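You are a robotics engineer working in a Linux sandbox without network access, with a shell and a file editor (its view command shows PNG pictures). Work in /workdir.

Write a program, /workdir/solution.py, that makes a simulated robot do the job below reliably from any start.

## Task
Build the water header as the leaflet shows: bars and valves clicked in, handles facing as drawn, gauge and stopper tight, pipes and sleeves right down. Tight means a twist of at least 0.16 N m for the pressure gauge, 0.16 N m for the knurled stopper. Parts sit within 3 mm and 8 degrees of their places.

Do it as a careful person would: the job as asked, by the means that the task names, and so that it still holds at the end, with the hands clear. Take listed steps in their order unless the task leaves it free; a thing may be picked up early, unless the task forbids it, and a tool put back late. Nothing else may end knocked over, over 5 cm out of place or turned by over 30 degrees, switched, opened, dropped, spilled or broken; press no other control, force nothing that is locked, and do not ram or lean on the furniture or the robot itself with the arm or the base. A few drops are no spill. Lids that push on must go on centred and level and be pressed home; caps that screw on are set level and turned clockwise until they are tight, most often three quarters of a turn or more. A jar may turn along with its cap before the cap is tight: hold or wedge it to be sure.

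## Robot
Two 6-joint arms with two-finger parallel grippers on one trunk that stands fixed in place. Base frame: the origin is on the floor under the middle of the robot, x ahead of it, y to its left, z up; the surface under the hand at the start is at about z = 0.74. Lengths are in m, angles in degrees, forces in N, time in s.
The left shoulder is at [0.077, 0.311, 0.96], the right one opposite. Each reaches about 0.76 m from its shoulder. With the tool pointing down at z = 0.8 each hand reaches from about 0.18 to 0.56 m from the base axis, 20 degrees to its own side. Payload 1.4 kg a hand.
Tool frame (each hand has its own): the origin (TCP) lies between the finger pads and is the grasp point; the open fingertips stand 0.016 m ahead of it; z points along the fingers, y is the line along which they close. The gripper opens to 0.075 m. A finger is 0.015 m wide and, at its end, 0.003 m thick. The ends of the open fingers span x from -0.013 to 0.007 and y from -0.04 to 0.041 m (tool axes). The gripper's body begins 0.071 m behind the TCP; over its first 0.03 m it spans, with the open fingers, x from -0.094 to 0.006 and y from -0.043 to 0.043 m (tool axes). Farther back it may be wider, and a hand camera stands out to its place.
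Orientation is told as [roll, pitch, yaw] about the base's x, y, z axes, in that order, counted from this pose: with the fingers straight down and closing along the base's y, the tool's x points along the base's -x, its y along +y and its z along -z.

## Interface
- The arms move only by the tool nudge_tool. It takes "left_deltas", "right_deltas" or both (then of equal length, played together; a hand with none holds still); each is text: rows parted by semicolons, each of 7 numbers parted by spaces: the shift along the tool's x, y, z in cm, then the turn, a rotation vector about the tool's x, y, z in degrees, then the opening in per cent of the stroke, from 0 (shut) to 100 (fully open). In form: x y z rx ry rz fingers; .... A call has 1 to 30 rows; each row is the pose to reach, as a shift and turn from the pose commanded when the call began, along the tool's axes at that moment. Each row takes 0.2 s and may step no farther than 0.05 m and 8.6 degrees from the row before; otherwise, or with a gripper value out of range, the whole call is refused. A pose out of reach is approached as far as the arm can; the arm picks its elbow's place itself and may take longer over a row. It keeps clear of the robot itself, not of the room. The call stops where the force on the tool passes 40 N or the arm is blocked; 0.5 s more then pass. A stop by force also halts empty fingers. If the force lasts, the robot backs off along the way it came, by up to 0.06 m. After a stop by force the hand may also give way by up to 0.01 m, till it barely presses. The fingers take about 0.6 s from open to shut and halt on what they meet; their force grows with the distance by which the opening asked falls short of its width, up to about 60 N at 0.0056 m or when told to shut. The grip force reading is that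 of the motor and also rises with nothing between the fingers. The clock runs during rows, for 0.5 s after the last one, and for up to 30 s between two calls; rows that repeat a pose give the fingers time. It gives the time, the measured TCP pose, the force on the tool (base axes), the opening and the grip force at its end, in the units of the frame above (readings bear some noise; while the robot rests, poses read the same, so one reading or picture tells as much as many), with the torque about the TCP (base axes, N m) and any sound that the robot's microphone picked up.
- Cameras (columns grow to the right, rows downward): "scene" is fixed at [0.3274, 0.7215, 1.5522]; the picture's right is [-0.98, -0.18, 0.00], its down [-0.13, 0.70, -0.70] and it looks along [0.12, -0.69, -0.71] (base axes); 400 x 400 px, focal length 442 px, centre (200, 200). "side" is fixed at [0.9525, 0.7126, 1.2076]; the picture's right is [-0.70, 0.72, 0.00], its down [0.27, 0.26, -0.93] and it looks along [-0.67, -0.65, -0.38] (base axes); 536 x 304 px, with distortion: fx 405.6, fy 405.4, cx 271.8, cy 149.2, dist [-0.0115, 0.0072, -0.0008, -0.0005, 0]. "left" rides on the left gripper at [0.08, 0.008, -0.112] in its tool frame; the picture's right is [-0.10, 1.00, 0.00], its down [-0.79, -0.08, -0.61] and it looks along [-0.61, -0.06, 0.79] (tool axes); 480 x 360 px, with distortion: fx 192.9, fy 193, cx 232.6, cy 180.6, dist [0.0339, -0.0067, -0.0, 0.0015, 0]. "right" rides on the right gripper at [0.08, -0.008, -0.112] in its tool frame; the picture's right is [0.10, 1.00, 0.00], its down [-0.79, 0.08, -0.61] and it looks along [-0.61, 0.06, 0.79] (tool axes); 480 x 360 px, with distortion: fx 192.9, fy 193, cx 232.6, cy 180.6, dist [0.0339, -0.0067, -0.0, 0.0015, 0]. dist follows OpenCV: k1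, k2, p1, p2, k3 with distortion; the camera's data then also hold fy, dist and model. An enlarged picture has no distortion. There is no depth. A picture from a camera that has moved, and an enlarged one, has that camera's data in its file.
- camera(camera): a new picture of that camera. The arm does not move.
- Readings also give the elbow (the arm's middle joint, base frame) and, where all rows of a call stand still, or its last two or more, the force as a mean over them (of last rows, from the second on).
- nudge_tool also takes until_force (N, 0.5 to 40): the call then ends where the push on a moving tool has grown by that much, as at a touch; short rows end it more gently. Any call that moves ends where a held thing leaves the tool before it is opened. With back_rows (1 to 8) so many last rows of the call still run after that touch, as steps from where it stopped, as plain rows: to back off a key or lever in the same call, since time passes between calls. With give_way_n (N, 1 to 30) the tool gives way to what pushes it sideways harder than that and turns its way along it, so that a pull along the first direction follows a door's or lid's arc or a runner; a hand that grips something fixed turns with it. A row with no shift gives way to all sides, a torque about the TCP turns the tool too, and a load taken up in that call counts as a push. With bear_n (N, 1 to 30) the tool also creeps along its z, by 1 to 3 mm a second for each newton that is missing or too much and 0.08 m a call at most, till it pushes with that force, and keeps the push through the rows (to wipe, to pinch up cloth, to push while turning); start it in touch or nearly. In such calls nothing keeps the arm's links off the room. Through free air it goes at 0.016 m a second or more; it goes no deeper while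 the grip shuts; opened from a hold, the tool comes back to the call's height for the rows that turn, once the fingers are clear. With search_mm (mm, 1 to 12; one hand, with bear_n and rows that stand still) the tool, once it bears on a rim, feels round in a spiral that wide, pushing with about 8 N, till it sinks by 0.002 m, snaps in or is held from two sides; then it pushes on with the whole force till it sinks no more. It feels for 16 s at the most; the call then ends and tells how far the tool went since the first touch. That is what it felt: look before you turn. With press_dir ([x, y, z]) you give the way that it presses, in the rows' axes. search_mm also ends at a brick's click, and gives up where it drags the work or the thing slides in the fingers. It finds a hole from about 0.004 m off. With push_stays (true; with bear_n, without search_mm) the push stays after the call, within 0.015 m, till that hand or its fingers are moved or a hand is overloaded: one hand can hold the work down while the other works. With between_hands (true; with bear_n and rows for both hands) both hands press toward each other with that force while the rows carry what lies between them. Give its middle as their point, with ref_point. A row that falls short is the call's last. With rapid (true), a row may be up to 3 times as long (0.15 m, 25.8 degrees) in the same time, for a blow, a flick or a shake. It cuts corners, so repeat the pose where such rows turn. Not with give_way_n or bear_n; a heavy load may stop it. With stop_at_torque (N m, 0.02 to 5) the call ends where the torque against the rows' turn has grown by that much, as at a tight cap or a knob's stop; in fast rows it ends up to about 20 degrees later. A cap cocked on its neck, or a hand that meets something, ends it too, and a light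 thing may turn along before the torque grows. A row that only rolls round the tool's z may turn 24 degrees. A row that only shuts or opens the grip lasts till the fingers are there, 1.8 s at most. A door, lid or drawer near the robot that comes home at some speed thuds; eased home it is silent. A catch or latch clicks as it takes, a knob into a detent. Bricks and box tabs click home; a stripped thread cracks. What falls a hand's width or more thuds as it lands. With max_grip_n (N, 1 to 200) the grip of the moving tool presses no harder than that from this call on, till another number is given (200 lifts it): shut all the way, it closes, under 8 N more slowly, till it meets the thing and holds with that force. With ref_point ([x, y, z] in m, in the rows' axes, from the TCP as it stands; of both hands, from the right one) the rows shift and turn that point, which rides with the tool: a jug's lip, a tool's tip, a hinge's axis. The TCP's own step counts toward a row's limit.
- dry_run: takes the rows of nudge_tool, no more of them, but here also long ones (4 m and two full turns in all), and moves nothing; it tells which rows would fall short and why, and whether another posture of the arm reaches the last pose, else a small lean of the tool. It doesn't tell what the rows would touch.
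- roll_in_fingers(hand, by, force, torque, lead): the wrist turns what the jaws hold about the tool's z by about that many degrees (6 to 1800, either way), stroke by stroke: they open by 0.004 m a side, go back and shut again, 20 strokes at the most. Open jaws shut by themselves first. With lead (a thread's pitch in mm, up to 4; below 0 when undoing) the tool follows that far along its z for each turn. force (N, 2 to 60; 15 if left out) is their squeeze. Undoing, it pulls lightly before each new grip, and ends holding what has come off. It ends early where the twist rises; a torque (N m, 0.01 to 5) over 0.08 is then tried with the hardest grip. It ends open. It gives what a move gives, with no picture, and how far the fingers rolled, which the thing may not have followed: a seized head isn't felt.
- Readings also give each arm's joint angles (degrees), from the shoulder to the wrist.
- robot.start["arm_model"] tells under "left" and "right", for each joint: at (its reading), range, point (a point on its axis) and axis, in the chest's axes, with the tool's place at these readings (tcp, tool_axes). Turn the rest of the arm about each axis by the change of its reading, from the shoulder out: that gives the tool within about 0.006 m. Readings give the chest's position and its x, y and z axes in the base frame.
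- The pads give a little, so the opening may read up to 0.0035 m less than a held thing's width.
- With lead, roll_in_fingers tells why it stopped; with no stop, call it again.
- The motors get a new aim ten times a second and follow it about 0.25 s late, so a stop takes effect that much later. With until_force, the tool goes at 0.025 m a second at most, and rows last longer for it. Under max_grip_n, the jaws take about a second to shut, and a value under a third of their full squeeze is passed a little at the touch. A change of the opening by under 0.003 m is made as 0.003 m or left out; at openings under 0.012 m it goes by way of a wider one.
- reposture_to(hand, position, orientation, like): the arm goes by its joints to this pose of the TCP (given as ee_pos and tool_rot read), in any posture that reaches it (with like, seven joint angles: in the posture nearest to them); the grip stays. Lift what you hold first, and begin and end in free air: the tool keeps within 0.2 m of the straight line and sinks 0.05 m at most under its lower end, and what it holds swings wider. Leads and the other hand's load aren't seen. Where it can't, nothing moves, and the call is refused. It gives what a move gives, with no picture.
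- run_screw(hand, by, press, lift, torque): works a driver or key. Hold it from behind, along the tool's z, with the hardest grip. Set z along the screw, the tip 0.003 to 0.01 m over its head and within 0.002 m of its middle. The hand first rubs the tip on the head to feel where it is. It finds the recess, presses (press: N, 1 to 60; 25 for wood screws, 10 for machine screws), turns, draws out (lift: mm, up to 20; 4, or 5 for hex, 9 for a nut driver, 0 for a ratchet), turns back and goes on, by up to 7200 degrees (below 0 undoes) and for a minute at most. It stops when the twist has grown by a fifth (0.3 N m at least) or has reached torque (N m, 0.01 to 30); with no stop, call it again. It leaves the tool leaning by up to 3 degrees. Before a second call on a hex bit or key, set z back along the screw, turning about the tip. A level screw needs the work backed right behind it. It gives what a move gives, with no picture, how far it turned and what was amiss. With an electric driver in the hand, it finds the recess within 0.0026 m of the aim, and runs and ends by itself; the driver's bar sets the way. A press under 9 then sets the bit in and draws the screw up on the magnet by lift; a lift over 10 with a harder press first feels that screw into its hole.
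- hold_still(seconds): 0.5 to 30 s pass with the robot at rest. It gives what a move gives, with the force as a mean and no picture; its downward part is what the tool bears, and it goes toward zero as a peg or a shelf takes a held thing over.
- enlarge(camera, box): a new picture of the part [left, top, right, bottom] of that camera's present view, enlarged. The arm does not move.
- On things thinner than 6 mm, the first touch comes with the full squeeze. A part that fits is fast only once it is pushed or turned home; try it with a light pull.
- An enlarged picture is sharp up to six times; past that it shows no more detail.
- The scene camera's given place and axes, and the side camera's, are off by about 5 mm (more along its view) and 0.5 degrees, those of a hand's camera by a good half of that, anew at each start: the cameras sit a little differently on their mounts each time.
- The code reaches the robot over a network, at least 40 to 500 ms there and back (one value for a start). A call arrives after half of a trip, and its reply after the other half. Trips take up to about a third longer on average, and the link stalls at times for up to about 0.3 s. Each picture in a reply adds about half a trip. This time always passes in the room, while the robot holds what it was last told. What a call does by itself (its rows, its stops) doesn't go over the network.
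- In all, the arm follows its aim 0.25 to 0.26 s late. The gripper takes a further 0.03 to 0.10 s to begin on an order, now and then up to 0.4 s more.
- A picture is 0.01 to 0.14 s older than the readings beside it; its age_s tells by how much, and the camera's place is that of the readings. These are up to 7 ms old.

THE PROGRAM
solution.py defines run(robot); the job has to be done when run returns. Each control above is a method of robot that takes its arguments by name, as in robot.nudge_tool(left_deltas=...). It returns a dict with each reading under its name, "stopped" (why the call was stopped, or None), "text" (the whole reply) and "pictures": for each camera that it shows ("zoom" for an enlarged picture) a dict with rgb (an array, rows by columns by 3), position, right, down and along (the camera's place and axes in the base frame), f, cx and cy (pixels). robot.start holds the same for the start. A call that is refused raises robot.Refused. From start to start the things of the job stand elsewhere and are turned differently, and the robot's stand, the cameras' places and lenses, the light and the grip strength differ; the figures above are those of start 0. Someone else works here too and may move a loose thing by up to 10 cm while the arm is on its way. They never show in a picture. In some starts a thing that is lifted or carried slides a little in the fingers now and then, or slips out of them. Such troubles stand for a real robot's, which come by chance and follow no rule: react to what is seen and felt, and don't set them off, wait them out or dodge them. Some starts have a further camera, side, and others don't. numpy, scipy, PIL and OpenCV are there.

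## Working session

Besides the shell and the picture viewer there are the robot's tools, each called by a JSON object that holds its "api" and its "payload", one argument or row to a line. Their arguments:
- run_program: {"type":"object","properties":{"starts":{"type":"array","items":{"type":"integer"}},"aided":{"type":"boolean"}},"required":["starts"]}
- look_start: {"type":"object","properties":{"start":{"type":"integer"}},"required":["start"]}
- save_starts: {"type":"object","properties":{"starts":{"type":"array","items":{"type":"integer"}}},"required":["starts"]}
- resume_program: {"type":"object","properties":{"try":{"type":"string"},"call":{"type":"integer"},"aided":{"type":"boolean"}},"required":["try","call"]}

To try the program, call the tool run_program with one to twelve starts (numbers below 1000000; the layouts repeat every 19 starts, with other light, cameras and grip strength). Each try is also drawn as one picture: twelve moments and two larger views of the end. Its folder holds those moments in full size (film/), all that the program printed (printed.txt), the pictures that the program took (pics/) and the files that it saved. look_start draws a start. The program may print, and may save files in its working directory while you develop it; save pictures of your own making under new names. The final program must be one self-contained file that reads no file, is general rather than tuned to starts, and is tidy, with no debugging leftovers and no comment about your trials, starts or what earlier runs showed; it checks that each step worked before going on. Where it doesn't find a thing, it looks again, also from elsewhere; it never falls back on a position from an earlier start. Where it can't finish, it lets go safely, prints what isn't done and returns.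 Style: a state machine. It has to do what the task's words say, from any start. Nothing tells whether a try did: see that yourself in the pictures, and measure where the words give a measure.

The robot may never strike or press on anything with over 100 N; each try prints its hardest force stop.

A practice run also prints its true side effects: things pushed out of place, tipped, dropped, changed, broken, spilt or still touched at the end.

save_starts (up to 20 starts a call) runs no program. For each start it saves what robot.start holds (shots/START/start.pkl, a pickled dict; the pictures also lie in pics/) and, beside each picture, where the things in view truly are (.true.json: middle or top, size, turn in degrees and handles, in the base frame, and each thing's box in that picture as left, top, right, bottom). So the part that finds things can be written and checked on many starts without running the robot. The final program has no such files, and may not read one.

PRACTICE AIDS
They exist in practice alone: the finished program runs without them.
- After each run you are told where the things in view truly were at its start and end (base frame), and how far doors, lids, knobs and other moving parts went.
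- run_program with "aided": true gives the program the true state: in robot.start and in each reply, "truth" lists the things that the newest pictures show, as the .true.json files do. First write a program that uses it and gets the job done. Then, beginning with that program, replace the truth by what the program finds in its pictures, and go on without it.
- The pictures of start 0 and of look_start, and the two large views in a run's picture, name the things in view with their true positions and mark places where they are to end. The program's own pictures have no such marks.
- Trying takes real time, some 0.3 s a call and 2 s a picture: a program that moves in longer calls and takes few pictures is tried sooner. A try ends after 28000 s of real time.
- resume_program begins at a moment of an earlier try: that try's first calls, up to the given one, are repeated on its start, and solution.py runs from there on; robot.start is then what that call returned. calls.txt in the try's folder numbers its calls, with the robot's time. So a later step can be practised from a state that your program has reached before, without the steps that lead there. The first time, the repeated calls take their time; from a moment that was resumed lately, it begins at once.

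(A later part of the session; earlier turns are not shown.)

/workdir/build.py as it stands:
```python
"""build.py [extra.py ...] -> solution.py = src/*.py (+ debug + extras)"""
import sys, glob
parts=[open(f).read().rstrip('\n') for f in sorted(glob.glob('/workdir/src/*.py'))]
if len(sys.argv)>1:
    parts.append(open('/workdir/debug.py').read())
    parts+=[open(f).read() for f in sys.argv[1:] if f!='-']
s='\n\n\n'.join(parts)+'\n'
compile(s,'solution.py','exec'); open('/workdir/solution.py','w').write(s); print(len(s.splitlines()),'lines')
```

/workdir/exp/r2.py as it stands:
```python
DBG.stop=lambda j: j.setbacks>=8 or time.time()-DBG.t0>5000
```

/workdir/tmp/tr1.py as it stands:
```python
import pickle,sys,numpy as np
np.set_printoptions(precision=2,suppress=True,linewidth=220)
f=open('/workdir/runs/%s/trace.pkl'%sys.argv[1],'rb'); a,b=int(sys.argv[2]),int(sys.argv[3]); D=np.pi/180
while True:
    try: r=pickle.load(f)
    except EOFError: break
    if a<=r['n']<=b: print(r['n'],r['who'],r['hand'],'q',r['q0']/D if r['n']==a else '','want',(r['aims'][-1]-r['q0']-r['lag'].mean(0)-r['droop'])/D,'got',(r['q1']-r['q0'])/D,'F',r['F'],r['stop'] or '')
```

{"api": "resume_program", "payload": {
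  "try": "056_start412",
  "call": 269
}}

```text
start 412: the program ran to its end; ended at 503 s after 43 calls; force stops 0; side effects: none; picture: runs/057_start412/film.png
truly, at the start (base frame, m): blue pipe stub middle [0.521, 0.483, 0.796], turned -81.0 degrees; copper sleeve middle [0.401, -0.347, 0.764], turned -91.0 degrees; blue pipe stub middle [0.529, 0.433, 0.796], turned -81.0 degrees; copper sleeve middle [0.402, -0.297, 0.764], turned -91.0 degrees; blue pipe stub middle [0.537, 0.384, 0.796], turned -81.0 degrees; copper sleeve middle [0.403, -0.247, 0.764], turned -91.0 degrees; red pipe stub middle [0.544, 0.335, 0.796], turned -81.0 degrees; copper sleeve middle [0.404, -0.197, 0.764], turned -91.0 degrees; red pipe stub middle [0.552, 0.285, 0.796], turned -81.0 degrees; copper sleeve middle [0.419, -0.118, 0.763], turned -140.0 degrees; cold water bar middle [0.321, 0.38, 0.764], turned 65.0 degrees; blue handled valve middle [0.473, -0.149, 0.778], turned -91.0 degrees; blue handled valve middle [0.473, -0.199, 0.778], turned -91.0 degrees; blue handled valve middle [0.472, -0.249, 0.778], turned -91.0 degrees; hot water bar middle [0.438, 0.442, 0.77], turned -95.0 degrees; red handled valve middle [0.471, -0.299, 0.778], turned -91.0 degrees
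truly, at the end (base frame, m): blue pipe stub middle [0.521, 0.483, 0.796], turned -81.0 degrees; copper sleeve middle [0.401, -0.347, 0.764], turned -91.0 degrees; blue pipe stub middle [0.529, 0.433, 0.796], turned -81.0 degrees; copper sleeve middle [0.402, -0.297, 0.764], turned -91.0 degrees; blue pipe stub middle [0.537, 0.384, 0.796], turned -81.0 degrees; copper sleeve middle [0.403, -0.247, 0.764], turned -91.0 degrees; red pipe stub middle [0.545, 0.335, 0.796], turned -81.0 degrees; copper sleeve middle [0.404, -0.197, 0.764], turned -91.0 degrees; red pipe stub middle [0.552, 0.285, 0.796], turned -81.0 degrees; copper sleeve middle [0.345, 0.001, 0.748], turned -80.0 degrees; cold water bar middle [0.46, 0.048, 0.783], turned -90.0 degrees; blue handled valve middle [0.473, -0.149, 0.778], turned -91.0 degrees; blue handled valve middle [0.473, -0.199, 0.778], turned -91.0 degrees; blue handled valve middle [0.472, -0.249, 0.778], turned -91.0 degrees; hot water bar middle [0.552, 0.048, 0.803], turned -90.0 degrees; red handled valve middle [0.471, -0.299, 0.778], turned -91.0 degrees
```

```bash
cd /workdir && ./P 057_start412 260 330 190; python tmp/tr1.py 057_start412 270 310 | grep tap
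```

```text
269 FASTEN
270 shove 14 stop None
272 watch sup 0.73/0.70 xy 0.9 -2.2 depth 7.7 rot -5.1 1.3 0.3 
275 call hold_still right {'seconds': 0.5} F [0.1, 0.7, 2.3] w 0.075 | 
277 SLID cold bar [-6.2 2.2 6.6] mm [-4.5 -14.1 -1. ] deg
277 watch sup 0.71/0.69 xy 0.9 -2.9 depth -23.1 rot -11.3 3.1 -0.0 land -4.21 3.01
280 track cold bar sup 0.78 seen 959 in hand [-7.1 1.9 5.7] mm [-3.6 -16.8 -1.2] deg
283 call hold_still right {'seconds': 0.5} F [1.3, -1.7, 1.7] w 0.075 | 
286 refit 0.43>0.43 l [-0. -0.2 -0.1] mm [0.1 0. -0. ] deg held 0.73 r [0.3 0.1 -0.6] mm [0.1 -0. 0.1] deg sup 0.77/1350 0.45/892 0.8s
286 watch sup 0.72/0.72 xy -1.6 -3.0 depth -30.5 rot -2.5 3.2 1.1 land -7.94 5.04
289 watch sup 0.72/0.65 xy 1.0 -5.1 depth -8.2 rot -2.3 1.0 0.2 land -0.76 -2.77
295 watch sup 0.73/0.65 xy 2.0 -2.9 depth -10.3 rot -1.7 1.3 0.1 land -0.22 0.07
296 swing 2.4 F [-2.3 2.9 -2.5]
298 watch sup 0.72/0.67 xy -0.3 0.4 depth 0.7 rot -0.2 2.5 0.0 
299 shove 14 stop None
301 watch sup 0.69/0.72 xy 0.1 -0.1 depth 17.2 rot 0.0 -0.2 0.2 
301 FASTEN
302 shove 14 stop None
304 watch sup 0.69/0.71 xy 0.4 -0.2 depth 17.4 rot 0.1 -0.4 0.2 
305 call nudge_tool left {} F [-3.6, 4.8, -0.9] w 0.0235 | heard: snap
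305 shove 22 stop None
307 watch sup 0.69/0.71 xy 0.1 0.3 depth 18.6 rot -0.0 -0.6 0.2 
312 examine True cold bar sup 0.58 seen 1485 xy -0.1 0.1 depth 18.6 rot -0.0 -0.1 -0.0 filled True over [0. 0.]
312 END done 2 of 19
290 tap left q  want [ 0.   -0.   -0.    0.25 -0.89 -0.17] got [ 0.1   0.09  0.    0.1  -1.55 -0.27] F [ 1.8 -3.  -6.1] 
291 tap left q  want [ 0.   -0.   -0.    0.14  0.61  0.12] got [ 0.02 -0.02  0.04  0.01  0.11  0.28] F [ 3.7 -4.7 -5.5] 
292 tap left q  want [ 0.   -0.   -0.    0.13  0.54  0.11] got [-0.04 -0.   -0.01  0.06  0.2   0.11] F [ 2.9 -4.2 -6.2] 
293 tap left q  want [ 0.   -0.   -0.    0.08  0.37  0.07] got [0.03 0.04 0.11 0.05 0.19 0.18] F [-2.3  3.7 -6.6] 
```

```bash
cd /workdir && python build.py exp/r2.py && mkdir -p bak/058 && cp src/*.py bak/058/ && df -h . | tail -1 && du -sh runs | tail -1
```

```text
3218 lines
/dev/vda        252G   18G   64G  22% /
16G	runs
```

{"api": "run_program", "payload": {
  "starts": [500,501,502,503,504,505,506,507,508,509]
}}

```text
start 500: the program ran to its end; ended at 2625 s after 1579 calls; force stops 0; side effects: none; picture: runs/058_start500/film.png
truly, at the start (base frame, m): blue pipe stub middle [0.494, 0.483, 0.796], turned -81.0 degrees; copper sleeve middle [0.425, -0.37, 0.764], turned -90.0 degrees; blue pipe stub middle [0.501, 0.433, 0.796], turned -81.0 degrees; copper sleeve middle [0.425, -0.32, 0.764], turned -90.0 degrees; blue pipe stub middle [0.509, 0.384, 0.796], turned -81.0 degrees; copper sleeve middle [0.425, -0.27, 0.764], turned -90.0 degrees; red pipe stub middle [0.517, 0.334, 0.796], turned -81.0 degrees; copper sleeve middle [0.425, -0.22, 0.764], turned -90.0 degrees; red pipe stub middle [0.525, 0.285, 0.796], turned -81.0 degrees;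 copper sleeve middle [0.425, -0.17, 0.764], turned -90.0 degrees; cold water bar middle [0.34, 0.21, 0.767], turned 64.0 degrees; blue handled valve middle [0.46, -0.118, 0.774], turned 165.0 degrees; blue handled valve middle [0.494, -0.22, 0.778], turned -90.0 degrees; blue handled valve middle [0.494, -0.27, 0.778], turned -90.0 degrees; hot water bar middle [0.441, 0.302, 0.77], turned -84.0 degrees; red handled valve middle [0.494, -0.32, 0.778], turned -90.0 degrees
truly, at the end (base frame, m): blue pipe stub middle [0.46, 0.119, 0.878], turned 166.0 degrees; copper sleeve middle [0.552, 0.045, 0.866], turned -43.0 degrees; blue pipe stub middle [0.46, 0.07, 0.878], turned 160.0 degrees; copper sleeve middle [0.459, 0.02, 0.846], turned -42.0 degrees; blue pipe stub middle [0.459, 0.02, 0.878], turned -157.0 degrees; copper sleeve middle [0.46, 0.069, 0.846], turned -50.0 degrees; red pipe stub middle [0.552, 0.045, 0.898], turned -95.0 degrees; copper sleeve middle [0.46, 0.12, 0.846], turned -64.0 degrees; red pipe stub middle [0.552, 0.096, 0.898], turned -136.0 degrees; copper sleeve middle [0.552, 0.096, 0.866], turned -47.0 degrees; cold water bar middle [0.46, 0.048, 0.783], turned -90.0 degrees; blue handled valve middle [0.454, 0.12, 0.824], turned -90.0 degrees; blue handled valve middle [0.454, 0.07, 0.824], turned -90.0 degrees; blue handled valve middle [0.454, 0.02, 0.824], turned -90.0 degrees; hot water bar middle [0.552, 0.048, 0.803], turned -90.0 degrees; red handled valve middle [0.546, 0.095, 0.844], turned -90.0 degrees
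setback: the blue valve has slipped from the hand
the header is built

start 501: the program ran to its end; ended at 3211 s after 1893 calls; force stops 0; side effects: none; picture: runs/058_start501/film.png
truly, at the start (base frame, m): blue pipe stub middle [0.586, 0.446, 0.796], turned -91.0 degrees; copper sleeve middle [0.394, -0.39, 0.749], turned -15.0 degrees; blue pipe stub middle [0.585, 0.396, 0.796], turned -91.0 degrees; copper sleeve middle [0.362, -0.297, 0.764], turned -96.0 degrees; blue pipe stub middle [0.584, 0.346, 0.796], turned -91.0 degrees; copper sleeve middle [0.367, -0.247, 0.764], turned -96.0 degrees; red pipe stub middle [0.583, 0.296, 0.796], turned -91.0 degrees; copper sleeve middle [0.372, -0.198, 0.764], turned -96.0 degrees; red pipe stub middle [0.582, 0.246, 0.796], turned -91.0 degrees; copper sleeve middle [0.377, -0.148, 0.764], turned -96.0 degrees; cold water bar middle [0.389, 0.363, 0.761], turned 90.0 degrees; blue handled valve middle [0.485, -0.12, 0.775], turned 73.0 degrees; blue handled valve middle [0.441, -0.205, 0.778], turned -96.0 degrees; blue handled valve middle [0.436, -0.254, 0.778], turned -96.0 degrees; hot water bar middle [0.53, 0.234, 0.77], turned 80.0 degrees; red handled valve middle [0.431, -0.304, 0.778], turned -96.0 degrees
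truly, at the end (base frame, m): blue pipe stub middle [0.461, 0.021, 0.878], turned -91.0 degrees; copper sleeve middle [0.461, 0.02, 0.846], turned -64.0 degrees; blue pipe stub middle [0.46, 0.12, 0.878], turned -106.0 degrees; copper sleeve middle [0.46, 0.07, 0.846], turned -52.0 degrees; blue pipe stub middle [0.46, 0.07, 0.878], turned -166.0 degrees; copper sleeve middle [0.553, 0.045, 0.866], turned -67.0 degrees; red pipe stub middle [0.552, 0.094, 0.898], turned -119.0 degrees; copper sleeve middle [0.552, 0.093, 0.866], turned -61.0 degrees; red pipe stub middle [0.553, 0.045, 0.898], turned -92.0 degrees; copper sleeve middle [0.46, 0.12, 0.846], turned -60.0 degrees; cold water bar middle [0.46, 0.048, 0.783], turned -90.0 degrees; blue handled valve middle [0.454, 0.02, 0.824], turned -89.0 degrees; blue handled valve middle [0.454, 0.07, 0.824], turned -90.0 degrees; blue handled valve middle [0.454, 0.12, 0.824], turned -90.0 degrees; hot water bar middle [0.552, 0.048, 0.803], turned -90.0 degrees; red handled valve middle [0.546, 0.095, 0.844], turned -90.0 degrees
setback: the red valve has slipped from the hand
setback: the sleeve doesn't go into its seat
the header is built

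start 502: the program ran to its end; ended at 2596 s after 1585 calls; force stops 0; side effects: none; picture: runs/058_start502/film.png
truly, at the start (base frame, m): blue pipe stub middle [0.49, 0.508, 0.796], turned -78.0 degrees; copper sleeve middle [0.475, -0.32, 0.764], turned -90.0 degrees; blue pipe stub middle [0.5, 0.459, 0.796], turned -78.0 degrees; copper sleeve middle [0.475, -0.27, 0.764], turned -90.0 degrees; blue pipe stub middle [0.511, 0.411, 0.796], turned -78.0 degrees; copper sleeve middle [0.475, -0.22, 0.764], turned -90.0 degrees; red pipe stub middle [0.521, 0.362, 0.796], turned -78.0 degrees; copper sleeve middle [0.475, -0.17, 0.764], turned -90.0 degrees; red pipe stub middle [0.532, 0.313, 0.796], turned -78.0 degrees; copper sleeve middle [0.475, -0.12, 0.764], turned -90.0 degrees; cold water bar middle [0.299, 0.265, 0.76], turned 153.0 degrees; blue handled valve middle [0.587, -0.062, 0.768], turned -159.0 degrees; blue handled valve middle [0.544, -0.17, 0.778], turned -90.0 degrees; blue handled valve middle [0.544, -0.22, 0.778], turned -90.0 degrees; hot water bar middle [0.437, 0.396, 0.777], turned -78.0 degrees; red handled valve middle [0.544, -0.27, 0.778], turned -90.0 degrees
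truly, at the end (base frame, m): blue pipe stub middle [0.51, 0.07, 0.878], turned -113.0 degrees; copper sleeve middle [0.511, 0.171, 0.846], turned -53.0 degrees; blue pipe stub middle [0.511, 0.17, 0.878], turned 179.0 degrees; copper sleeve middle [0.51, 0.121, 0.846], turned -58.0 degrees; blue pipe stub middle [0.511, 0.121, 0.878], turned -95.0 degrees; copper sleeve middle [0.603, 0.095, 0.866], turned -60.0 degrees; red pipe stub middle [0.602, 0.095, 0.898], turned -93.0 degrees; copper sleeve middle [0.509, 0.069, 0.846], turned -79.0 degrees; red pipe stub middle [0.603, 0.145, 0.898], turned -98.0 degrees; copper sleeve middle [0.603, 0.145, 0.866], turned -39.0 degrees; cold water bar middle [0.51, 0.098, 0.783], turned -90.0 degrees; blue handled valve middle [0.504, 0.17, 0.824], turned -89.0 degrees; blue handled valve middle [0.504, 0.12, 0.824], turned -90.0 degrees; blue handled valve middle [0.504, 0.07, 0.824], turned -90.0 degrees; hot water bar middle [0.602, 0.098, 0.803], turned -90.0 degrees; red handled valve middle [0.596, 0.145, 0.844], turned -91.0 degrees
the header is built

start 503: the program ran to its end; ended at 2113 s after 1385 calls; force stops 0; side effects: none; picture: runs/058_start503/film.png
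truly, at the start (base frame, m): blue pipe stub middle [0.45, 0.53, 0.796], turned -64.0 degrees; copper sleeve middle [0.438, -0.335, 0.764], turned -137.0 degrees; blue pipe stub middle [0.472, 0.485, 0.796], turned -64.0 degrees; copper sleeve middle [0.425, -0.27, 0.764], turned -90.0 degrees; blue pipe stub middle [0.494, 0.439, 0.796], turned -64.0 degrees; copper sleeve middle [0.425, -0.22, 0.764], turned -90.0 degrees; red pipe stub middle [0.516, 0.394, 0.796], turned -64.0 degrees; copper sleeve middle [0.425, -0.17, 0.764], turned -90.0 degrees; red pipe stub middle [0.537, 0.349, 0.796], turned -64.0 degrees; copper sleeve middle [0.425, -0.12, 0.764], turned -90.0 degrees; cold water bar middle [0.362, 0.319, 0.77], turned -70.0 degrees; blue handled valve middle [0.458, -0.067, 0.774], turned -165.0 degrees; blue handled valve middle [0.494, -0.17, 0.778], turned -90.0 degrees; blue handled valve middle [0.494, -0.22, 0.778], turned -90.0 degrees; hot water bar middle [0.461, 0.377, 0.77], turned -55.0 degrees; red handled valve middle [0.494, -0.27, 0.778], turned -90.0 degrees
truly, at the end (base frame, m): blue pipe stub middle [0.461, 0.07, 0.879], turned -142.0 degrees; copper sleeve middle [0.552, 0.094, 0.866], turned -91.0 degrees; blue pipe stub middle [0.459, 0.17, 0.878], turned -22.0 degrees; copper sleeve middle [0.461, 0.07, 0.847], turned -55.0 degrees; blue pipe stub middle [0.459, 0.119, 0.878], turned -136.0 degrees; copper sleeve middle [0.459, 0.12, 0.846], turned -55.0 degrees; red pipe stub middle [0.552, 0.144, 0.898], turned -119.0 degrees; copper sleeve middle [0.46, 0.17, 0.846], turned -47.0 degrees; red pipe stub middle [0.552, 0.095, 0.898], turned -50.0 degrees; copper sleeve middle [0.552, 0.144, 0.866], turned -25.0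 degrees; cold water bar middle [0.46, 0.098, 0.783], turned -90.0 degrees; blue handled valve middle [0.454, 0.119, 0.824], turned -89.0 degrees; blue handled valve middle [0.454, 0.17, 0.824], turned -90.0 degrees; blue handled valve middle [0.454, 0.07, 0.825], turned -92.0 degrees; hot water bar middle [0.552, 0.098, 0.803], turned -90.0 degrees; red handled valve middle [0.546, 0.145, 0.844], turned -90.0 degrees
setback: the hot bar has slipped from the hand
setback: the cold bar has slipped from the hand
the header is built

start 504: the program ran to its end; ended at 2011 s after 1368 calls; force stops 0; side effects: none; picture: runs/058_start504/film.png
truly, at the start (base frame, m): blue pipe stub middle [0.477, 0.364, 0.796], turned -76.0 degrees; copper sleeve middle [0.469, -0.517, 0.748], turned 121.0 degrees; blue pipe stub middle [0.489, 0.315, 0.796], turned -76.0 degrees; copper sleeve middle [0.425, -0.42, 0.764], turned -90.0 degrees; blue pipe stub middle [0.5, 0.266, 0.796], turned -76.0 degrees; copper sleeve middle [0.425, -0.37, 0.764], turned -90.0 degrees; red pipe stub middle [0.512, 0.218, 0.796], turned -76.0 degrees; copper sleeve middle [0.425, -0.32, 0.764], turned -90.0 degrees; red pipe stub middle [0.524, 0.169, 0.796], turned -76.0 degrees; copper sleeve middle [0.425, -0.27, 0.764], turned -90.0 degrees; cold water bar middle [0.288, 0.153, 0.764], turned 4.0 degrees; blue handled valve middle [0.494, -0.27, 0.778], turned -90.0 degrees; blue handled valve middle [0.494, -0.32, 0.778], turned -90.0 degrees; blue handled valve middle [0.494, -0.37, 0.778], turned -90.0 degrees; hot water bar middle [0.427, 0.25, 0.777], turned -76.0 degrees; red handled valve middle [0.494, -0.42, 0.778], turned -90.0 degrees
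truly, at the end (base frame, m): blue pipe stub middle [0.46, -0.03, 0.878], turned -64.0 degrees; copper sleeve middle [0.46, -0.079, 0.846], turned -131.0 degrees; blue pipe stub middle [0.459, 0.02, 0.878], turned -39.0 degrees; copper sleeve middle [0.46, -0.03, 0.846], turned -35.0 degrees; blue pipe stub middle [0.46, -0.079, 0.878], turned -132.0 degrees; copper sleeve middle [0.459, 0.021, 0.846], turned -37.0 degrees; red pipe stub middle [0.551, -0.056, 0.898], turned -92.0 degrees; copper sleeve middle [0.551, -0.055, 0.866], turned -62.0 degrees; red pipe stub middle [0.552, -0.005, 0.898], turned -135.0 degrees; copper sleeve middle [0.552, -0.005, 0.866], turned -61.0 degrees; cold water bar middle [0.46, -0.052, 0.783], turned -90.0 degrees; blue handled valve middle [0.454, -0.03, 0.824], turned -90.0 degrees; blue handled valve middle [0.454, 0.02, 0.824], turned -91.0 degrees; blue handled valve middle [0.454, -0.08, 0.824], turned -90.0 degrees; hot water bar middle [0.552, -0.052, 0.803], turned -90.0 degrees; red handled valve middle [0.546, -0.005, 0.844], turned -91.0 degrees
setback: the red valve doesn't show where it should
the header is built

start 505: the program ran to its end; ended at 2102 s after 1486 calls; force stops 0; side effects: none; picture: runs/058_start505/film.png
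truly, at the start (base frame, m): blue pipe stub middle [0.496, 0.514, 0.796], turned -83.0 degrees; copper sleeve middle [0.335, -0.356, 0.749], turned 165.0 degrees; blue pipe stub middle [0.502, 0.464, 0.796], turned -83.0 degrees; copper sleeve middle [0.348, -0.266, 0.764], turned -108.0 degrees; blue pipe stub middle [0.507, 0.415, 0.796], turned -83.0 degrees; copper sleeve middle [0.363, -0.219, 0.764], turned -108.0 degrees; red pipe stub middle [0.513, 0.365, 0.796], turned -83.0 degrees; copper sleeve middle [0.378, -0.171, 0.764], turned -108.0 degrees; red pipe stub middle [0.519, 0.315, 0.796], turned -83.0 degrees; copper sleeve middle [0.457, -0.101, 0.748], turned 101.0 degrees; cold water bar middle [0.277, 0.43, 0.754], turned 116.0 degrees; blue handled valve middle [0.459, -0.144, 0.778], turned -108.0 degrees; blue handled valve middle [0.444, -0.192, 0.778], turned -108.0 degrees; blue handled valve middle [0.429, -0.24, 0.778], turned -108.0 degrees; hot water bar middle [0.423, 0.468, 0.77], turned 107.0 degrees; red handled valve middle [0.413, -0.287, 0.778], turned -108.0 degrees
truly, at the end (base frame, m): blue pipe stub middle [0.459, 0.07, 0.878], turned -161.0 degrees; copper sleeve middle [0.46, 0.07, 0.846], turned -133.0 degrees; blue pipe stub middle [0.46, 0.17, 0.878], turned 173.0 degrees; copper sleeve middle [0.46, 0.12, 0.846], turned -69.0 degrees; blue pipe stub middle [0.459, 0.121, 0.878], turned -163.0 degrees; copper sleeve middle [0.552, 0.145, 0.866], turned -50.0 degrees; red pipe stub middle [0.552, 0.146, 0.898], turned 173.0 degrees; copper sleeve middle [0.551, 0.093, 0.866], turned -47.0 degrees; red pipe stub middle [0.551, 0.094, 0.898], turned -88.0 degrees; copper sleeve middle [0.459, 0.169, 0.846], turned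 81.0 degrees; cold water bar middle [0.46, 0.098, 0.783], turned -90.0 degrees; blue handled valve middle [0.454, 0.17, 0.824], turned -91.0 degrees; blue handled valve middle [0.454, 0.12, 0.824], turned -90.0 degrees; blue handled valve middle [0.454, 0.07, 0.824], turned -91.0 degrees; hot water bar middle [0.552, 0.098, 0.803], turned -90.0 degrees; red handled valve middle [0.546, 0.095, 0.844], turned -91.0 degrees
setback: the hot bar doesn't show where it should
setback: the sleeve doesn't show where it should
the header is built

start 506: the program ran to its end; ended at 2409 s after 1387 calls; force stops 0; side effects: none; picture: runs/058_start506/film.png
truly, at the start (base frame, m): blue pipe stub middle [0.589, 0.41, 0.796], turned -106.0 degrees; copper sleeve middle [0.425, -0.37, 0.764], turned -90.0 degrees; blue pipe stub middle [0.575, 0.362, 0.796], turned -106.0 degrees; copper sleeve middle [0.425, -0.32, 0.764], turned -90.0 degrees; blue pipe stub middle [0.562, 0.314, 0.796], turned -106.0 degrees; copper sleeve middle [0.425, -0.27, 0.764], turned -90.0 degrees; red pipe stub middle [0.548, 0.266, 0.796], turned -106.0 degrees; copper sleeve middle [0.425, -0.22, 0.764], turned -90.0 degrees; red pipe stub middle [0.534, 0.218, 0.796], turned -106.0 degrees; copper sleeve middle [0.425, -0.17, 0.764], turned -90.0 degrees; cold water bar middle [0.368, 0.249, 0.77], turned -109.0 degrees; blue handled valve middle [0.498, -0.12, 0.774], turned -169.0 degrees; blue handled valve middle [0.494, -0.22, 0.778], turned -90.0 degrees; blue handled valve middle [0.494, -0.27, 0.778], turned -90.0 degrees; hot water bar middle [0.49, 0.336, 0.777], turned -106.0 degrees; red handled valve middle [0.494, -0.32, 0.778], turned -90.0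 degrees
truly, at the end (base frame, m): blue pipe stub middle [0.46, 0.12, 0.878], turned -107.0 degrees; copper sleeve middle [0.459, 0.02, 0.846], turned -34.0 degrees; blue pipe stub middle [0.46, 0.02, 0.878], turned 180.0 degrees; copper sleeve middle [0.459, 0.07, 0.846], turned -43.0 degrees; blue pipe stub middle [0.46, 0.07, 0.878], turned 121.0 degrees; copper sleeve middle [0.552, 0.045, 0.866], turned -58.0 degrees; red pipe stub middle [0.552, 0.045, 0.898], turned -107.0 degrees; copper sleeve middle [0.46, 0.12, 0.846], turned -59.0 degrees; red pipe stub middle [0.552, 0.096, 0.898], turned -122.0 degrees; copper sleeve middle [0.552, 0.095, 0.866], turned -65.0 degrees; cold water bar middle [0.46, 0.048, 0.783], turned -90.0 degrees; blue handled valve middle [0.454, 0.07, 0.824], turned -91.0 degrees; blue handled valve middle [0.454, 0.12, 0.824], turned -90.0 degrees; blue handled valve middle [0.454, 0.02, 0.824], turned -90.0 degrees; hot water bar middle [0.552, 0.048, 0.803], turned -90.0 degrees; red handled valve middle [0.546, 0.095, 0.844], turned -91.0 degrees
the header is built

start 507: the program ran to its end; ended at 2613 s after 1427 calls; force stops 0; side effects: none; picture: runs/058_start507/film.png
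truly, at the start (base frame, m): blue pipe stub middle [0.521, 0.483, 0.796], turned -81.0 degrees; copper sleeve middle [0.401, -0.347, 0.764], turned -91.0 degrees; blue pipe stub middle [0.529, 0.433, 0.796], turned -81.0 degrees; copper sleeve middle [0.402, -0.297, 0.764], turned -91.0 degrees; blue pipe stub middle [0.537, 0.384, 0.796], turned -81.0 degrees; copper sleeve middle [0.403, -0.247, 0.764], turned -91.0 degrees; red pipe stub middle [0.544, 0.335, 0.796], turned -81.0 degrees; copper sleeve middle [0.404, -0.197, 0.764], turned -91.0 degrees; red pipe stub middle [0.552, 0.285, 0.796], turned -81.0 degrees; copper sleeve middle [0.419, -0.118, 0.763], turned -140.0 degrees; cold water bar middle [0.321, 0.38, 0.764], turned 65.0 degrees; blue handled valve middle [0.473, -0.149, 0.778], turned -91.0 degrees; blue handled valve middle [0.473, -0.199, 0.778], turned -91.0 degrees; blue handled valve middle [0.472, -0.249, 0.778], turned -91.0 degrees; hot water bar middle [0.438, 0.442, 0.77], turned -95.0 degrees; red handled valve middle [0.471, -0.299, 0.778], turned -91.0 degrees
truly, at the end (base frame, m): blue pipe stub middle [0.46, 0.07, 0.878], turned -171.0 degrees; copper sleeve middle [0.553, 0.096, 0.866], turned -20.0 degrees; blue pipe stub middle [0.46, 0.12, 0.878], turned 173.0 degrees; copper sleeve middle [0.46, 0.12, 0.846], turned -49.0 degrees; blue pipe stub middle [0.46, 0.019, 0.879], turned -171.0 degrees; copper sleeve middle [0.553, 0.045, 0.866], turned -64.0 degrees; red pipe stub middle [0.553, 0.045, 0.898], turned -96.0 degrees; copper sleeve middle [0.46, 0.07, 0.846], turned -59.0 degrees; red pipe stub middle [0.553, 0.096, 0.898], turned -122.0 degrees; copper sleeve middle [0.46, 0.02, 0.847], turned -175.0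 degrees; cold water bar middle [0.46, 0.048, 0.783], turned -90.0 degrees; blue handled valve middle [0.454, 0.02, 0.825], turned -90.0 degrees; blue handled valve middle [0.454, 0.12, 0.824], turned -91.0 degrees; blue handled valve middle [0.454, 0.07, 0.824], turned -90.0 degrees; hot water bar middle [0.552, 0.048, 0.803], turned -90.0 degrees; red handled valve middle [0.546, 0.095, 0.844], turned -90.0 degrees
setback: the cold bar doesn't show where it should
the header is built

start 508: the program ran to its end; ended at 2347 s after 1506 calls; force stops 0; side effects: none; picture: runs/058_start508/film.png
truly, at the start (base frame, m): blue pipe stub middle [0.526, 0.352, 0.796], turned -84.0 degrees; copper sleeve middle [0.342, -0.488, 0.748], turned 176.0 degrees; blue pipe stub middle [0.532, 0.302, 0.796], turned -84.0 degrees; copper sleeve middle [0.33, -0.401, 0.764], turned -89.0 degrees; blue pipe stub middle [0.538, 0.253, 0.796], turned -84.0 degrees; copper sleeve middle [0.329, -0.351, 0.764], turned -89.0 degrees; red pipe stub middle [0.543, 0.203, 0.796], turned -84.0 degrees; copper sleeve middle [0.328, -0.301, 0.764], turned -89.0 degrees; red pipe stub middle [0.549, 0.153, 0.796], turned -84.0 degrees; copper sleeve middle [0.347, -0.205, 0.749], turned 179.0 degrees; cold water bar middle [0.339, 0.316, 0.768], turned -178.0 degrees; blue handled valve middle [0.397, -0.251, 0.778], turned -89.0 degrees; blue handled valve middle [0.397, -0.301, 0.778], turned -89.0 degrees; blue handled valve middle [0.398, -0.351, 0.778], turned -89.0 degrees; hot water bar middle [0.457, 0.168, 0.77], turned -85.0 degrees; red handled valve middle [0.399, -0.401, 0.778], turned -89.0 degrees
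truly, at the end (base frame, m): blue pipe stub middle [0.459, -0.08, 0.878], turned -161.0 degrees; copper sleeve middle [0.459, -0.079, 0.846], turned -66.0 degrees; blue pipe stub middle [0.46, -0.03, 0.878], turned -142.0 degrees; copper sleeve middle [0.552, -0.005, 0.866], turned 22.0 degrees; blue pipe stub middle [0.46, 0.02, 0.878], turned -53.0 degrees; copper sleeve middle [0.552, -0.055, 0.866], turned -15.0 degrees; red pipe stub middle [0.552, -0.055, 0.898], turned -102.0 degrees; copper sleeve middle [0.46, 0.02, 0.846], turned -42.0 degrees; red pipe stub middle [0.552, -0.005, 0.898], turned -131.0 degrees; copper sleeve middle [0.46, -0.03, 0.846], turned 38.0 degrees; cold water bar middle [0.46, -0.052, 0.783], turned -90.0 degrees; blue handled valve middle [0.454, 0.02, 0.824], turned -90.0 degrees; blue handled valve middle [0.453, -0.08, 0.824], turned -90.0 degrees; blue handled valve middle [0.454, -0.03, 0.824], turned -90.0 degrees; hot water bar middle [0.552, -0.052, 0.803], turned -90.0 degrees; red handled valve middle [0.546, -0.005, 0.844], turned -90.0 degrees
setback: the cold bar has slipped from the hand
setback: the cold bar has slid too far in the fingers
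the header is built

start 509: the program ran to its end; ended at 2750 s after 1698 calls; force stops 0; side effects: none; picture: runs/058_start509/film.png
truly, at the start (base frame, m): blue pipe stub middle [0.554, 0.457, 0.796], turned -87.0 degrees; copper sleeve middle [0.288, -0.35, 0.764], turned -89.0 degrees; blue pipe stub middle [0.556, 0.407, 0.796], turned -87.0 degrees; copper sleeve middle [0.287, -0.3, 0.764], turned -89.0 degrees; blue pipe stub middle [0.559, 0.357, 0.796], turned -87.0 degrees; copper sleeve middle [0.286, -0.25, 0.764], turned -89.0 degrees; red pipe stub middle [0.562, 0.307, 0.796], turned -87.0 degrees; copper sleeve middle [0.285, -0.2, 0.764], turned -89.0 degrees; red pipe stub middle [0.564, 0.257, 0.796], turned -87.0 degrees; copper sleeve middle [0.284, -0.15, 0.764], turned -89.0 degrees; cold water bar middle [0.352, 0.342, 0.763], turned -62.0 degrees; blue handled valve middle [0.55, -0.124, 0.774], turned -168.0 degrees; blue handled valve middle [0.354, -0.199, 0.778], turned -89.0 degrees; blue handled valve middle [0.355, -0.249, 0.778], turned -89.0 degrees; hot water bar middle [0.519, 0.24, 0.77], turned 90.0 degrees; red handled valve middle [0.356, -0.299, 0.778], turned -89.0 degrees
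truly, at the end (base frame, m): blue pipe stub middle [0.46, 0.12, 0.878], turned -172.0 degrees; copper sleeve middle [0.553, 0.045, 0.866], turned 14.0 degrees; blue pipe stub middle [0.459, 0.07, 0.878], turned 138.0 degrees; copper sleeve middle [0.551, 0.094, 0.866], turned -43.0 degrees; blue pipe stub middle [0.459, 0.02, 0.878], turned -132.0 degrees; copper sleeve middle [0.459, 0.02, 0.846], turned -128.0 degrees; red pipe stub middle [0.551, 0.094, 0.898], turned -117.0 degrees; copper sleeve middle [0.46, 0.12, 0.846], turned -42.0 degrees; red pipe stub middle [0.553, 0.045, 0.898], turned -77.0 degrees; copper sleeve middle [0.46, 0.07, 0.846], turned -42.0 degrees; cold water bar middle [0.46, 0.048, 0.783], turned -90.0 degrees; blue handled valve middle [0.454, 0.02, 0.824], turned -90.0 degrees; blue handled valve middle [0.454, 0.12, 0.824], turned -90.0 degrees; blue handled valve middle [0.454, 0.07, 0.824], turned -91.0 degrees; hot water bar middle [0.552, 0.048, 0.803], turned -90.0 degrees; red handled valve middle [0.546, 0.094, 0.844], turned -91.0 degrees
setback: the hot bar has slid too far in the fingers
setback: the stopper has slipped from the hand
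the header is built
```

```bash
cd /workdir && cat Q && ./Q 058 | sed 's/ w0 v0\]/]/g; s/ w[0-9] v1 P[0-9]*\]/]/g; s/ w[0-9] v1\]/]/g' | cut -c1-420
```

```text
#!/usr/bin/env python
"""Q run : one short token per move, anomalies in full"""
import sys,glob,re
for f in sorted(glob.glob('/workdir/runs/%s*/log.txt'%sys.argv[1])):
    out=['== '+f.split('/')[-2]]; cur=None; t=r=0
    def flush():
        global cur
        if cur: out[-1]+=' %s%s[%d w%d v%d%s]%s'%(cur['name'],cur['how'],cur['n'],cur['w'],cur['v'],' P%s'%cur['P'] if cur['P'] else '',''.join(cur['x']))
        cur=None
    for l in open(f):
        m=re.match(r'\[(\d+) (\d+)s r(\d+)\] (.*)',l)
        if not m: flush(); out.append(l.rstrip()[:160]); continue
        n,t,r,s=int(m[1]),m[2],m[3],m[4].strip(); k=s.split()[0]
        if k=='PICK':
            flush(); p=re.match(r'PICK (.*?)\((.*?)\) (.)\w+ cost (\S+) (w\d+) at .*? az (\S+) tilt (\S+) -> .*? az (\S+) tilt (\S+) (\w+)',s)
            cur=dict(name=''.join(w[0] for w in p[1].split()).upper() if ' ' in p[1] else p[1][:2],how=p[3]+{'seat':'','bench':'>','rough':'~'}[p[10]],n=n,w=0,v=0,P='',x=[])
        elif k in('***','SURVEY','INSPECT','REVIEW','review','FINISH','END'):
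            if k=='INSPECT': flush(); out[-1]+=' I'
            else: flush(); out.append('%d %ss r%s %s'%(n,t,r,s[:260] if k!='review' else s[s.index('DOUBT'):]))
        elif k=='parts':
            miss=s[s.index('MISSING'):]
            if miss!='MISSING []': out[-1]+=' '+miss
        elif cur:
            if k=='watch': cur['w']+=1
            elif k=='swing': cur['v']+=float(s.split()[1])>0
            elif k=='shove': cur['P']=s.split()[1]
            elif k=='SLID': cur['x'].append('S')
            elif k=='close_in' and 'False' in s: cur['x'].append('C')
            elif k=='stroke': cur['k']=cur.get('k',0)+1; cur['P']='k%d:%s'%(cur['k'],s.split()[6])
            elif k=='examine' and not ('examine True' in s and 'filled True' in s): cur['x'].append('(EX '+s[8:100]+')')
            elif k=='call':
                x=s.split('|')[1]
                for key,short in(('snap','*'),('pop','POP'),('thud','THUD'),('crack','CRACK'),('blocked','B'),('out of reach','O'),('passed','F'),('left the tool','L')):
                    if key in x: cur['x'].append(short)
    flush(); print('\n'.join(out))
== 058_start500
26 36s r40 SURVEY BVr>[78] HBl>[100] HBr>[123] HBl[148]* CBl>[207]S CBl[231]* I str>[290] str[316 w4 v1 Pk20:0.39] gar[495 w5 v1 Pk12:0.41] RVr[621]B(EX True red valve sup 0.55 seen 387 xy -0.2 0.2 depth 8.9 rot -1.2 3.0 0.5 filled False over [0) RVl[671 w5 v0 P30]*B I RVr>[719] RVl[744 w10 v1 P24]* BVl[805]* BVr[850]* BVr[891]L
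905 1677s r2211 *** SETBACK the blue valve has slipped from the hand
905 1677s r2211 SURVEY I BVr[965]* RPl[1016 w12 v1 P14] RPl[1080]S BPl[1130] BPl[1187 w12 v1 P14] BPl[1257] sll[1306 w13 v2] slr[1391] slr[1440]S slr[1492] slr[1531]
1567 2588s r3327 REVIEW
1577 2613s r3346 DOUBT []
1577 2613s r3346 FINISH
1579 2625s r3352 END done 19 of 19
== 058_start501
26 37s r41 SURVEY BVr>[82] HBl>[106] HBr>[132] HBl[158]* CBl>[203] CBl[228]* str[273 w4 v1 Pk15:0.37] gar[413 w9 v1 Pk8:0.37] RVr[549]* I RVr~[601] I RVl>[634] RVl[657]L
672 1368s r1852 *** SETBACK the red valve has slipped from the hand
672 1368s r1852 SURVEY I RVr>[731] RVl>[755] RVr[782]* BVr[833]* BVr[878]* I BVl>[941] BVl[966]* RPl[1005 w11 v1 P14] RPl[1068 w11 v1 P20] BPl[1129] BPl[1188] BPl[1239] sll[1291] sll[1338] sll[1386] slr[1423] slr[1464 w63 v36]
1783 2994s r3882 *** SETBACK the sleeve doesn't go into its seat
1791 3016s r3907 SURVEY I slr[1844]
1881 3174s r4042 REVIEW
1891 3199s r4059 DOUBT []
1891 3199s r4059 FINISH
1893 3211s r4065 END done 19 of 19
== 058_start502
24 35s r38 SURVEY I BVr>[80] HBl[105]* CBl>[156]S CBl[179]* str>[233] stl[260 w6 v1 Pk20:0.46]S gar[440 w5 v1 Pk15:0.44] RVr>[587] RVl[610]* I RVr>[687] RVr>[713] RVl[741]* BVl[796]* BVr[843 w10 v1 P24]B(EX True blue valve sup 0.63 seen 351 xy -0.3 -0.0 depth 10.6 rot -0.4 3.4 0.3 filled False over) BVl[902 w3 v0 P18]* BVr[933]* RPl[980] RPl[1030 w11 v1 P20] BPl[1095 w12 v1 P14] BPl[1158 w10 v1 P14] BPl[1217] sll[126
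1559 2547s r3264 REVIEW
1571 2572s r3284 DOUBT ['blue valve']
1583 2585s r3299 FINISH
1585 2596s r3305 END done 19 of 19
== 058_start503
24 29s r33 SURVEY BVl>[62] HBl>[85]L
102 196s r500 *** SETBACK the hot bar has slipped from the hand
102 196s r500 SURVEY HBl[144]* CBr>[193]B CBl[220]L
234 435s r909 *** SETBACK the cold bar has slipped from the hand
234 435s r909 SURVEY CBl[274]* str[317 w5 v1 Pk19:0.38] gar[476 w5 v1 Pk13:0.33] RVr>[591] RVl[613]* I RVr>[675]S RVl[699]* BVr[747]* BVl[792]* BVr[840]* RPl[894] RPl[941] BPl[990] BPl[1037] BPl[1081] sll[1128] slr[1174 w10 v2] sll[1240] sll[1283]SS slr[1325]
1373 2077s r2843 REVIEW
1383 2102s r2863 DOUBT []
1383 2102s r2863 FINISH
1385 2113s r2870 END done 19 of 19
== 058_start504
24 29s r37 SURVEY HBl[74]* CBr>[125] CBr[149]* str[191 w4 v1 Pk12:0.43] gar[307 w4 v1 Pk11:0.39]O RVr[430 w10 v1 P30]*B I RVr>[509] RVr>[534]
538 904s r1297 *** SETBACK the red valve doesn't show where it should
538 904s r1297 SURVEY I RVr~[602] I RVl>[630] RVr[653]* BVr[712]* BVr[762 w11 v1 P24]* BVr[826]* RPl[871] RPl[920] BPl[960] BPl[1011] BPl[1063] slr[1116] slr[1166] slr[1213] slr[1258 w7 v2] slr[1307]
1354 1973s r2671 REVIEW
1366 1999s r2691 DOUBT []
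1366 1999s r2691 FINISH
1368 2011s r2698 END done 19 of 19
== 058_start505
24 28s r36 SURVEY HBl>[62] HBr>[89] HBl[116]
122 214s r486 *** SETBACK the hot bar doesn't show where it should
122 214s r486 SURVEY HBl[163]* CBl>[200] CBl[225]* str[274 w5 v1 Pk16:0.40] gar[419 w6 v1 Pk8:0.33] RVr[542]* RVr[593 w10 v1 P18]* BVl[654]* BVr[696]* BVr[742]* RPl[795 w18 v2 P20] RPl[888 w12 v1 P14] BPl[948] BPl[998] BPl[1047] sll[1090] sll[1131] I sll[1199 w1 v0]S
1224 1765s r2553 *** SETBACK the sleeve doesn't show where it should
1232 1785s r2577 SURVEY slr[1269 w18 v4] sll[1371] I slr[1431]
1471 2065s r2903 REVIEW
1484 2093s r2925 DOUBT []
1484 2093s r2925 FINISH
1486 2102s r2931 END done 19 of 19
== 058_start506
26 38s r47 SURVEY BVr>[82] HBl[108]* CBl>[161] CBl[185]* str[229 w5 v1 Pk15:0.36]S gar[367 w4 v1 Pk13:0.35] RVr[489]*B I RVr>[552] I RVl>[588] RVl[612]* BVr[658]* BVl[705]* BVr[756]* RPl[803] RPl[844] BPl[894 w13 v1 P14] BPl[959 w10 v1 P14] BPl[1021] sll[1074] sll[1112 w8 v2] sll[1177] slr[1221] I slr[1271]
1316 2279s r2919 REVIEW
1326 2304s r2938 DOUBT ['blue pipe'] BPl[1328 w9 v0 P14]
1374 2368s r3063 REVIEW
1385 2396s r3086 DOUBT []
1385 2396s r3086 FINISH
1387 2408s r3093 END done 19 of 19
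== 058_start507
24 39s r46 SURVEY I slr>[94] HBl>[116] HBl[143]* CBl>[185]
190 397s r746 *** SETBACK the cold bar doesn't show where it should
190 397s r746 SURVEY CBl>[245]S CBl[272]* str[315 w5 v1 Pk13:0.35] gar[451 w4 v1 Pk8:0.35] RVr[553]B(EX True red valve sup 0.59 seen 382 xy -0.5 -0.0 depth 8.5 rot -1.1 3.5 0.3 filled False over [) RVl[607 w4 v0 P24]* I RVr>[655] RVl[676]* BVr[730]* BVr[774]* BVr[821]* RPl[866 w15 v1 P14] RPl[947] BPl[996] BPl[1047 w10 v1 P14] BPl[1100 w12 v1 P14] slr[1160 w8 v2] sll[1218]S slr[1259] sll[1311] slr[1372]
1415 2577s r3358 REVIEW
1425 2602s r3376 DOUBT []
1425 2602s r3376 FINISH
1427 2613s r3382 END done 19 of 19
== 058_start508
24 32s r46 SURVEY HBl>[76] HBr[101 w8 v2 P14]* CBl>[152]L
164 282s r654 *** SETBACK the cold bar has slipped from the hand
164 282s r654 SURVEY CBl>[220]
232 407s r941 *** SETBACK the cold bar has slid too far in the fingers
239 421s r958 SURVEY MISSING ['sleeve'] CBl>[288] CBr>[309] CBr[332]B CBr[378 w2 v0 P14]* str[406 w4 v1 Pk12:0.35] gar[522 w4 v1 Pk11:0.43]O RVr[639]* I MISSING ['sleeve'] RVr>[698] RVr[720]* BVr[772]* BVr[826]* BVr[871]* RPl[913] RPl[970] BPl[1016 w10 v1 P20] BPl[1081] BPl[1124] slr[1168] slr[1210 w11 v2] slr[1290] I MISSING ['sleeve'] sll[1348]
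1396 2158s r3085 SURVEY slr[1451]
1494 2314s r3246 REVIEW
1504 2336s r3262 DOUBT []
1504 2336s r3262 FINISH
1506 2347s r3268 END done 19 of 19
== 058_start509
24 33s r46 SURVEY BVr>[78] HBl>[108] HBl>[137]
156 287s r599 *** SETBACK the hot bar has slid too far in the fingers
164 313s r645 SURVEY HBr>[217] HBl[247]* CBl>[298] CBl[327]* str[376]L
396 707s r1256 *** SETBACK the stopper has slipped from the hand
396 707s r1256 SURVEY I str>[463] stl>[485] stl[512 w6 v2 Pk17:0.40] gar[669 w4 v1 Pk9:0.37] RVr[772]* I RVr~[841] I RVl>[867] RVl[891]* BVl[948]* BVr[1003]* I BVr[1070]* RPl[1118] RPl[1165 w10 v1 P14] BPl[1222] BPl[1258] BPl[1301] sll[1350 w13 v2]S slr[1437 w8 v2]SS sll[1496] sll[1533] slr[1575]
1625 2640s r3454 REVIEW
1635 2663s r3472 DOUBT ['red pipe'] RPl[1637 w9 v0 P14]
1686 2718s r3555 REVIEW
1696 2739s r3572 DOUBT []
1696 2739s r3572 FINISH
1698 2750s r3577 END done 19 of 19
```

```bash
cd /workdir && ./P 058_start501 1464 1560 150 | grep -v "swing\|hold_still" | head -34; echo; ./P 058_start505 116 123 200; ./P 058_start507 185 191 200; ./P 058_start504 528 539 200
```

```text
1464 examine True sleeve sup 0.07 seen 203 xy 0.6 -0.3 depth 79.9 rot 0.1 0.0 0.0 filled True over [0. 0.]
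1464 PICK sleeve(394 -392 751 t19) right cost 4.0 w19 at [394.7 -398.4 763.2] az 98 tilt 28 -> at [458.5 13.4 929.9] az 45 tilt 25 seat risk 3.7
1468 refit 0.35>0.35 r [1.5 -0.4 0.7] mm [-0.1 -0.4 0.1] deg sup 0.34/341 0.3s
1469 track sleeve sup 0.49 seen 141 [1.4 -0.4 0.1] mm [1.5 -6.7 1.9] deg
1471 track sleeve sup 0.39 seen 133 [0.1 -1.6 0.1] mm [-2.1 -0.2 0.1] deg
1472 close_in True [-0.2 0.8 0.2] mm [1.6 -0. -0. ] deg
1472 approach off [-0.2 0.8 0.2] mm [1.6 -0. -0. ] deg part moved [3.7 -4.4 0.4] mm [-3.8 -7.6 4.4] deg
1473 clasp width 18.6 want 19.1
1476 track sleeve sup 0.40 seen 134 in hand [0.4 0.1 -1.4] mm [1.7 2. -0.8] deg
1481 track sleeve sup 0.47 seen 131 in hand [1.6 -0.2 -3.1] mm [3.8 3.4 -1.8] deg
1486 watch sup 0.46/0.90 xy 0.6 3.1 depth -22.6 rot 2.0 0.0 -0.0 land -1.13 2.28
1489 watch sup 0.40/0.89 xy 3.0 -2.9 depth -8.7 rot 1.2 -4.7 0.0 land 3.17 -2.47
1495 watch sup 0.41/0.87 xy 0.2 0.7 depth -8.9 rot 1.9 -4.5 0.0 land -0.46 0.35
1498 watch sup 0.39/0.88 xy 0.4 0.2 depth -8.8 rot 2.0 -4.8 0.0 land -0.15 -0.07
1503 watch sup 0.42/0.86 xy 0.3 0.1 depth -3.2 rot 0.8 -2.5 -0.0 land 0.07 0.02
1507 watch sup 0.41/0.85 xy 0.3 0.3 depth -5.4 rot 1.2 -2.8 -0.0 land -0.07 0.05
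1512 watch sup 0.41/0.84 xy 0.3 0.5 depth -3.8 rot 3.5 -3.2 -0.0 land 0.13 0.46
1516 watch sup 0.37/0.86 xy 3.6 1.0 depth -9.3 rot 3.1 -1.6 0.0 land 2.79 1.49
1522 watch sup 0.36/0.89 xy 0.5 0.8 depth -8.2 rot 3.4 -0.6 -0.0 land -0.12 0.58
1527 watch sup 0.37/0.88 xy 0.1 0.3 depth -9.9 rot 3.3 -0.6 0.0 land -0.40 -0.13
1532 watch sup 0.40/0.87 xy 0.3 -0.5 depth -2.6 rot 3.5 -0.6 -0.0 land 0.30 -0.45
1538 watch sup 0.38/0.87 xy 0.8 0.3 depth -2.8 rot 2.6 0.9 -0.0 land 0.60 0.34
1542 watch sup 0.38/0.86 xy 1.4 -2.8 depth -4.0 rot -1.0 2.0 0.0 land 1.85 -2.59
1548 watch sup 0.36/0.86 xy -2.0 0.2 depth -8.3 rot -0.6 3.1 -0.0 land -2.36 -0.66
1554 watch sup 0.35/0.87 xy 0.6 0.1 depth -9.2 rot -1.1 2.7 0.0 land 0.09 -0.10
1557 watch sup 0.36/0.87 xy -0.2 0.0 depth -9.1 rot -0.9 3.2 -0.0 land -0.57 -0.38
1560 watch sup 0.37/0.86 xy 0.1 0.1 depth -9.1 rot -0.2 3.1 -0.0 land -0.37 -0.27

116 track hot bar sup 0.69 seen 741 [-0.3 0.3 0.1] mm [0.3 0.5 -0.1] deg
116 PICK hot bar(267 10 761 t1) left cost 1.4 w24 at [263. 11.5 786.3] az -61 tilt 19 -> at [550.7 89. 828.4] az -32 tilt 20 seat risk 0.5
122 track hot bar sup 0.01 seen 949 [0. 0. 0.] mm [0. 0. 0.] deg
122 *** SETBACK the hot bar doesn't show where it should
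122 SURVEY
185 examine True hot bar sup 0.69 seen 1538 xy -0.3 -0.2 depth 18.3 rot -0.1 -0.1 -0.1 filled True over [0. 0.]
185 PICK cold bar(325 378 764 t86) left cost 9.7 w24 at [351.8 394.8 776.7] az 116 tilt 8 -> at [349.3 -145. 783.3] az -0 tilt 60 bench risk 0.7
190 refit 0.17>0.21 l [-1.1 -2.7 3. ] mm [1.1 0.8 0.3] deg sup 0.18/435 0.8s
190 refit 0.20>0.22 l [0.4 -3.1 3.8] mm [1.2 1.1 0.4] deg sup 0.19/437 0.7s
190 track cold bar sup 0.02 seen 763 [0. 0. 0.] mm [0. 0. 0.] deg
190 *** SETBACK the cold bar doesn't show where it should
190 SURVEY
534 track red valve sup 0.68 seen 232 [0.1 0.2 0. ] mm [0.1 0.6 0. ] deg
534 PICK red valve(311 -209 753 t91) right cost 11.8 w11 at [330.6 -186.5 760.5] az -111 tilt 32 -> at [341.6 -8.4 803. ] az 75 tilt 60 bench risk 4.5
538 refit 0.26>0.28 r [0. 0.8 0.6] mm [0.1 -0.3 -0.5] deg sup 0.20/166 0.1s
538 refit 0.26>0.28 r [-0.1 0.5 0. ] mm [0. -0.3 -0.4] deg sup 0.20/167 0.1s
538 track red valve sup 0.00 seen 194 [0. 0. 0.] mm [0. 0. 0.] deg
538 *** SETBACK the red valve doesn't show where it should
538 SURVEY
```

```bash
cd /workdir && python - <<'E'
import cv2,glob,numpy as np
fs=[f for n in (1469,1471,1476,1486,1503) for f in sorted(glob.glob('runs/058_start501/fit/%04d_*.jpg'%n))][:6]
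ims=[cv2.resize(cv2.imread(f),(400,300)) for f in fs]
while len(ims)<6: ims.append(np.zeros((300,400,3),'u1'))
cv2.imwrite('tmp/m.png',np.vstack([np.hstack(ims[:3]),np.hstack(ims[3:])])); print(fs)
E
```

```text
['runs/058_start501/fit/1469_0.jpg', 'runs/058_start501/fit/1471_0.jpg', 'runs/058_start501/fit/1476_0.jpg', 'runs/058_start501/fit/1486_0.jpg', 'runs/058_start501/fit/1486_1.jpg', 'runs/058_start501/fit/1503_0.jpg']
```

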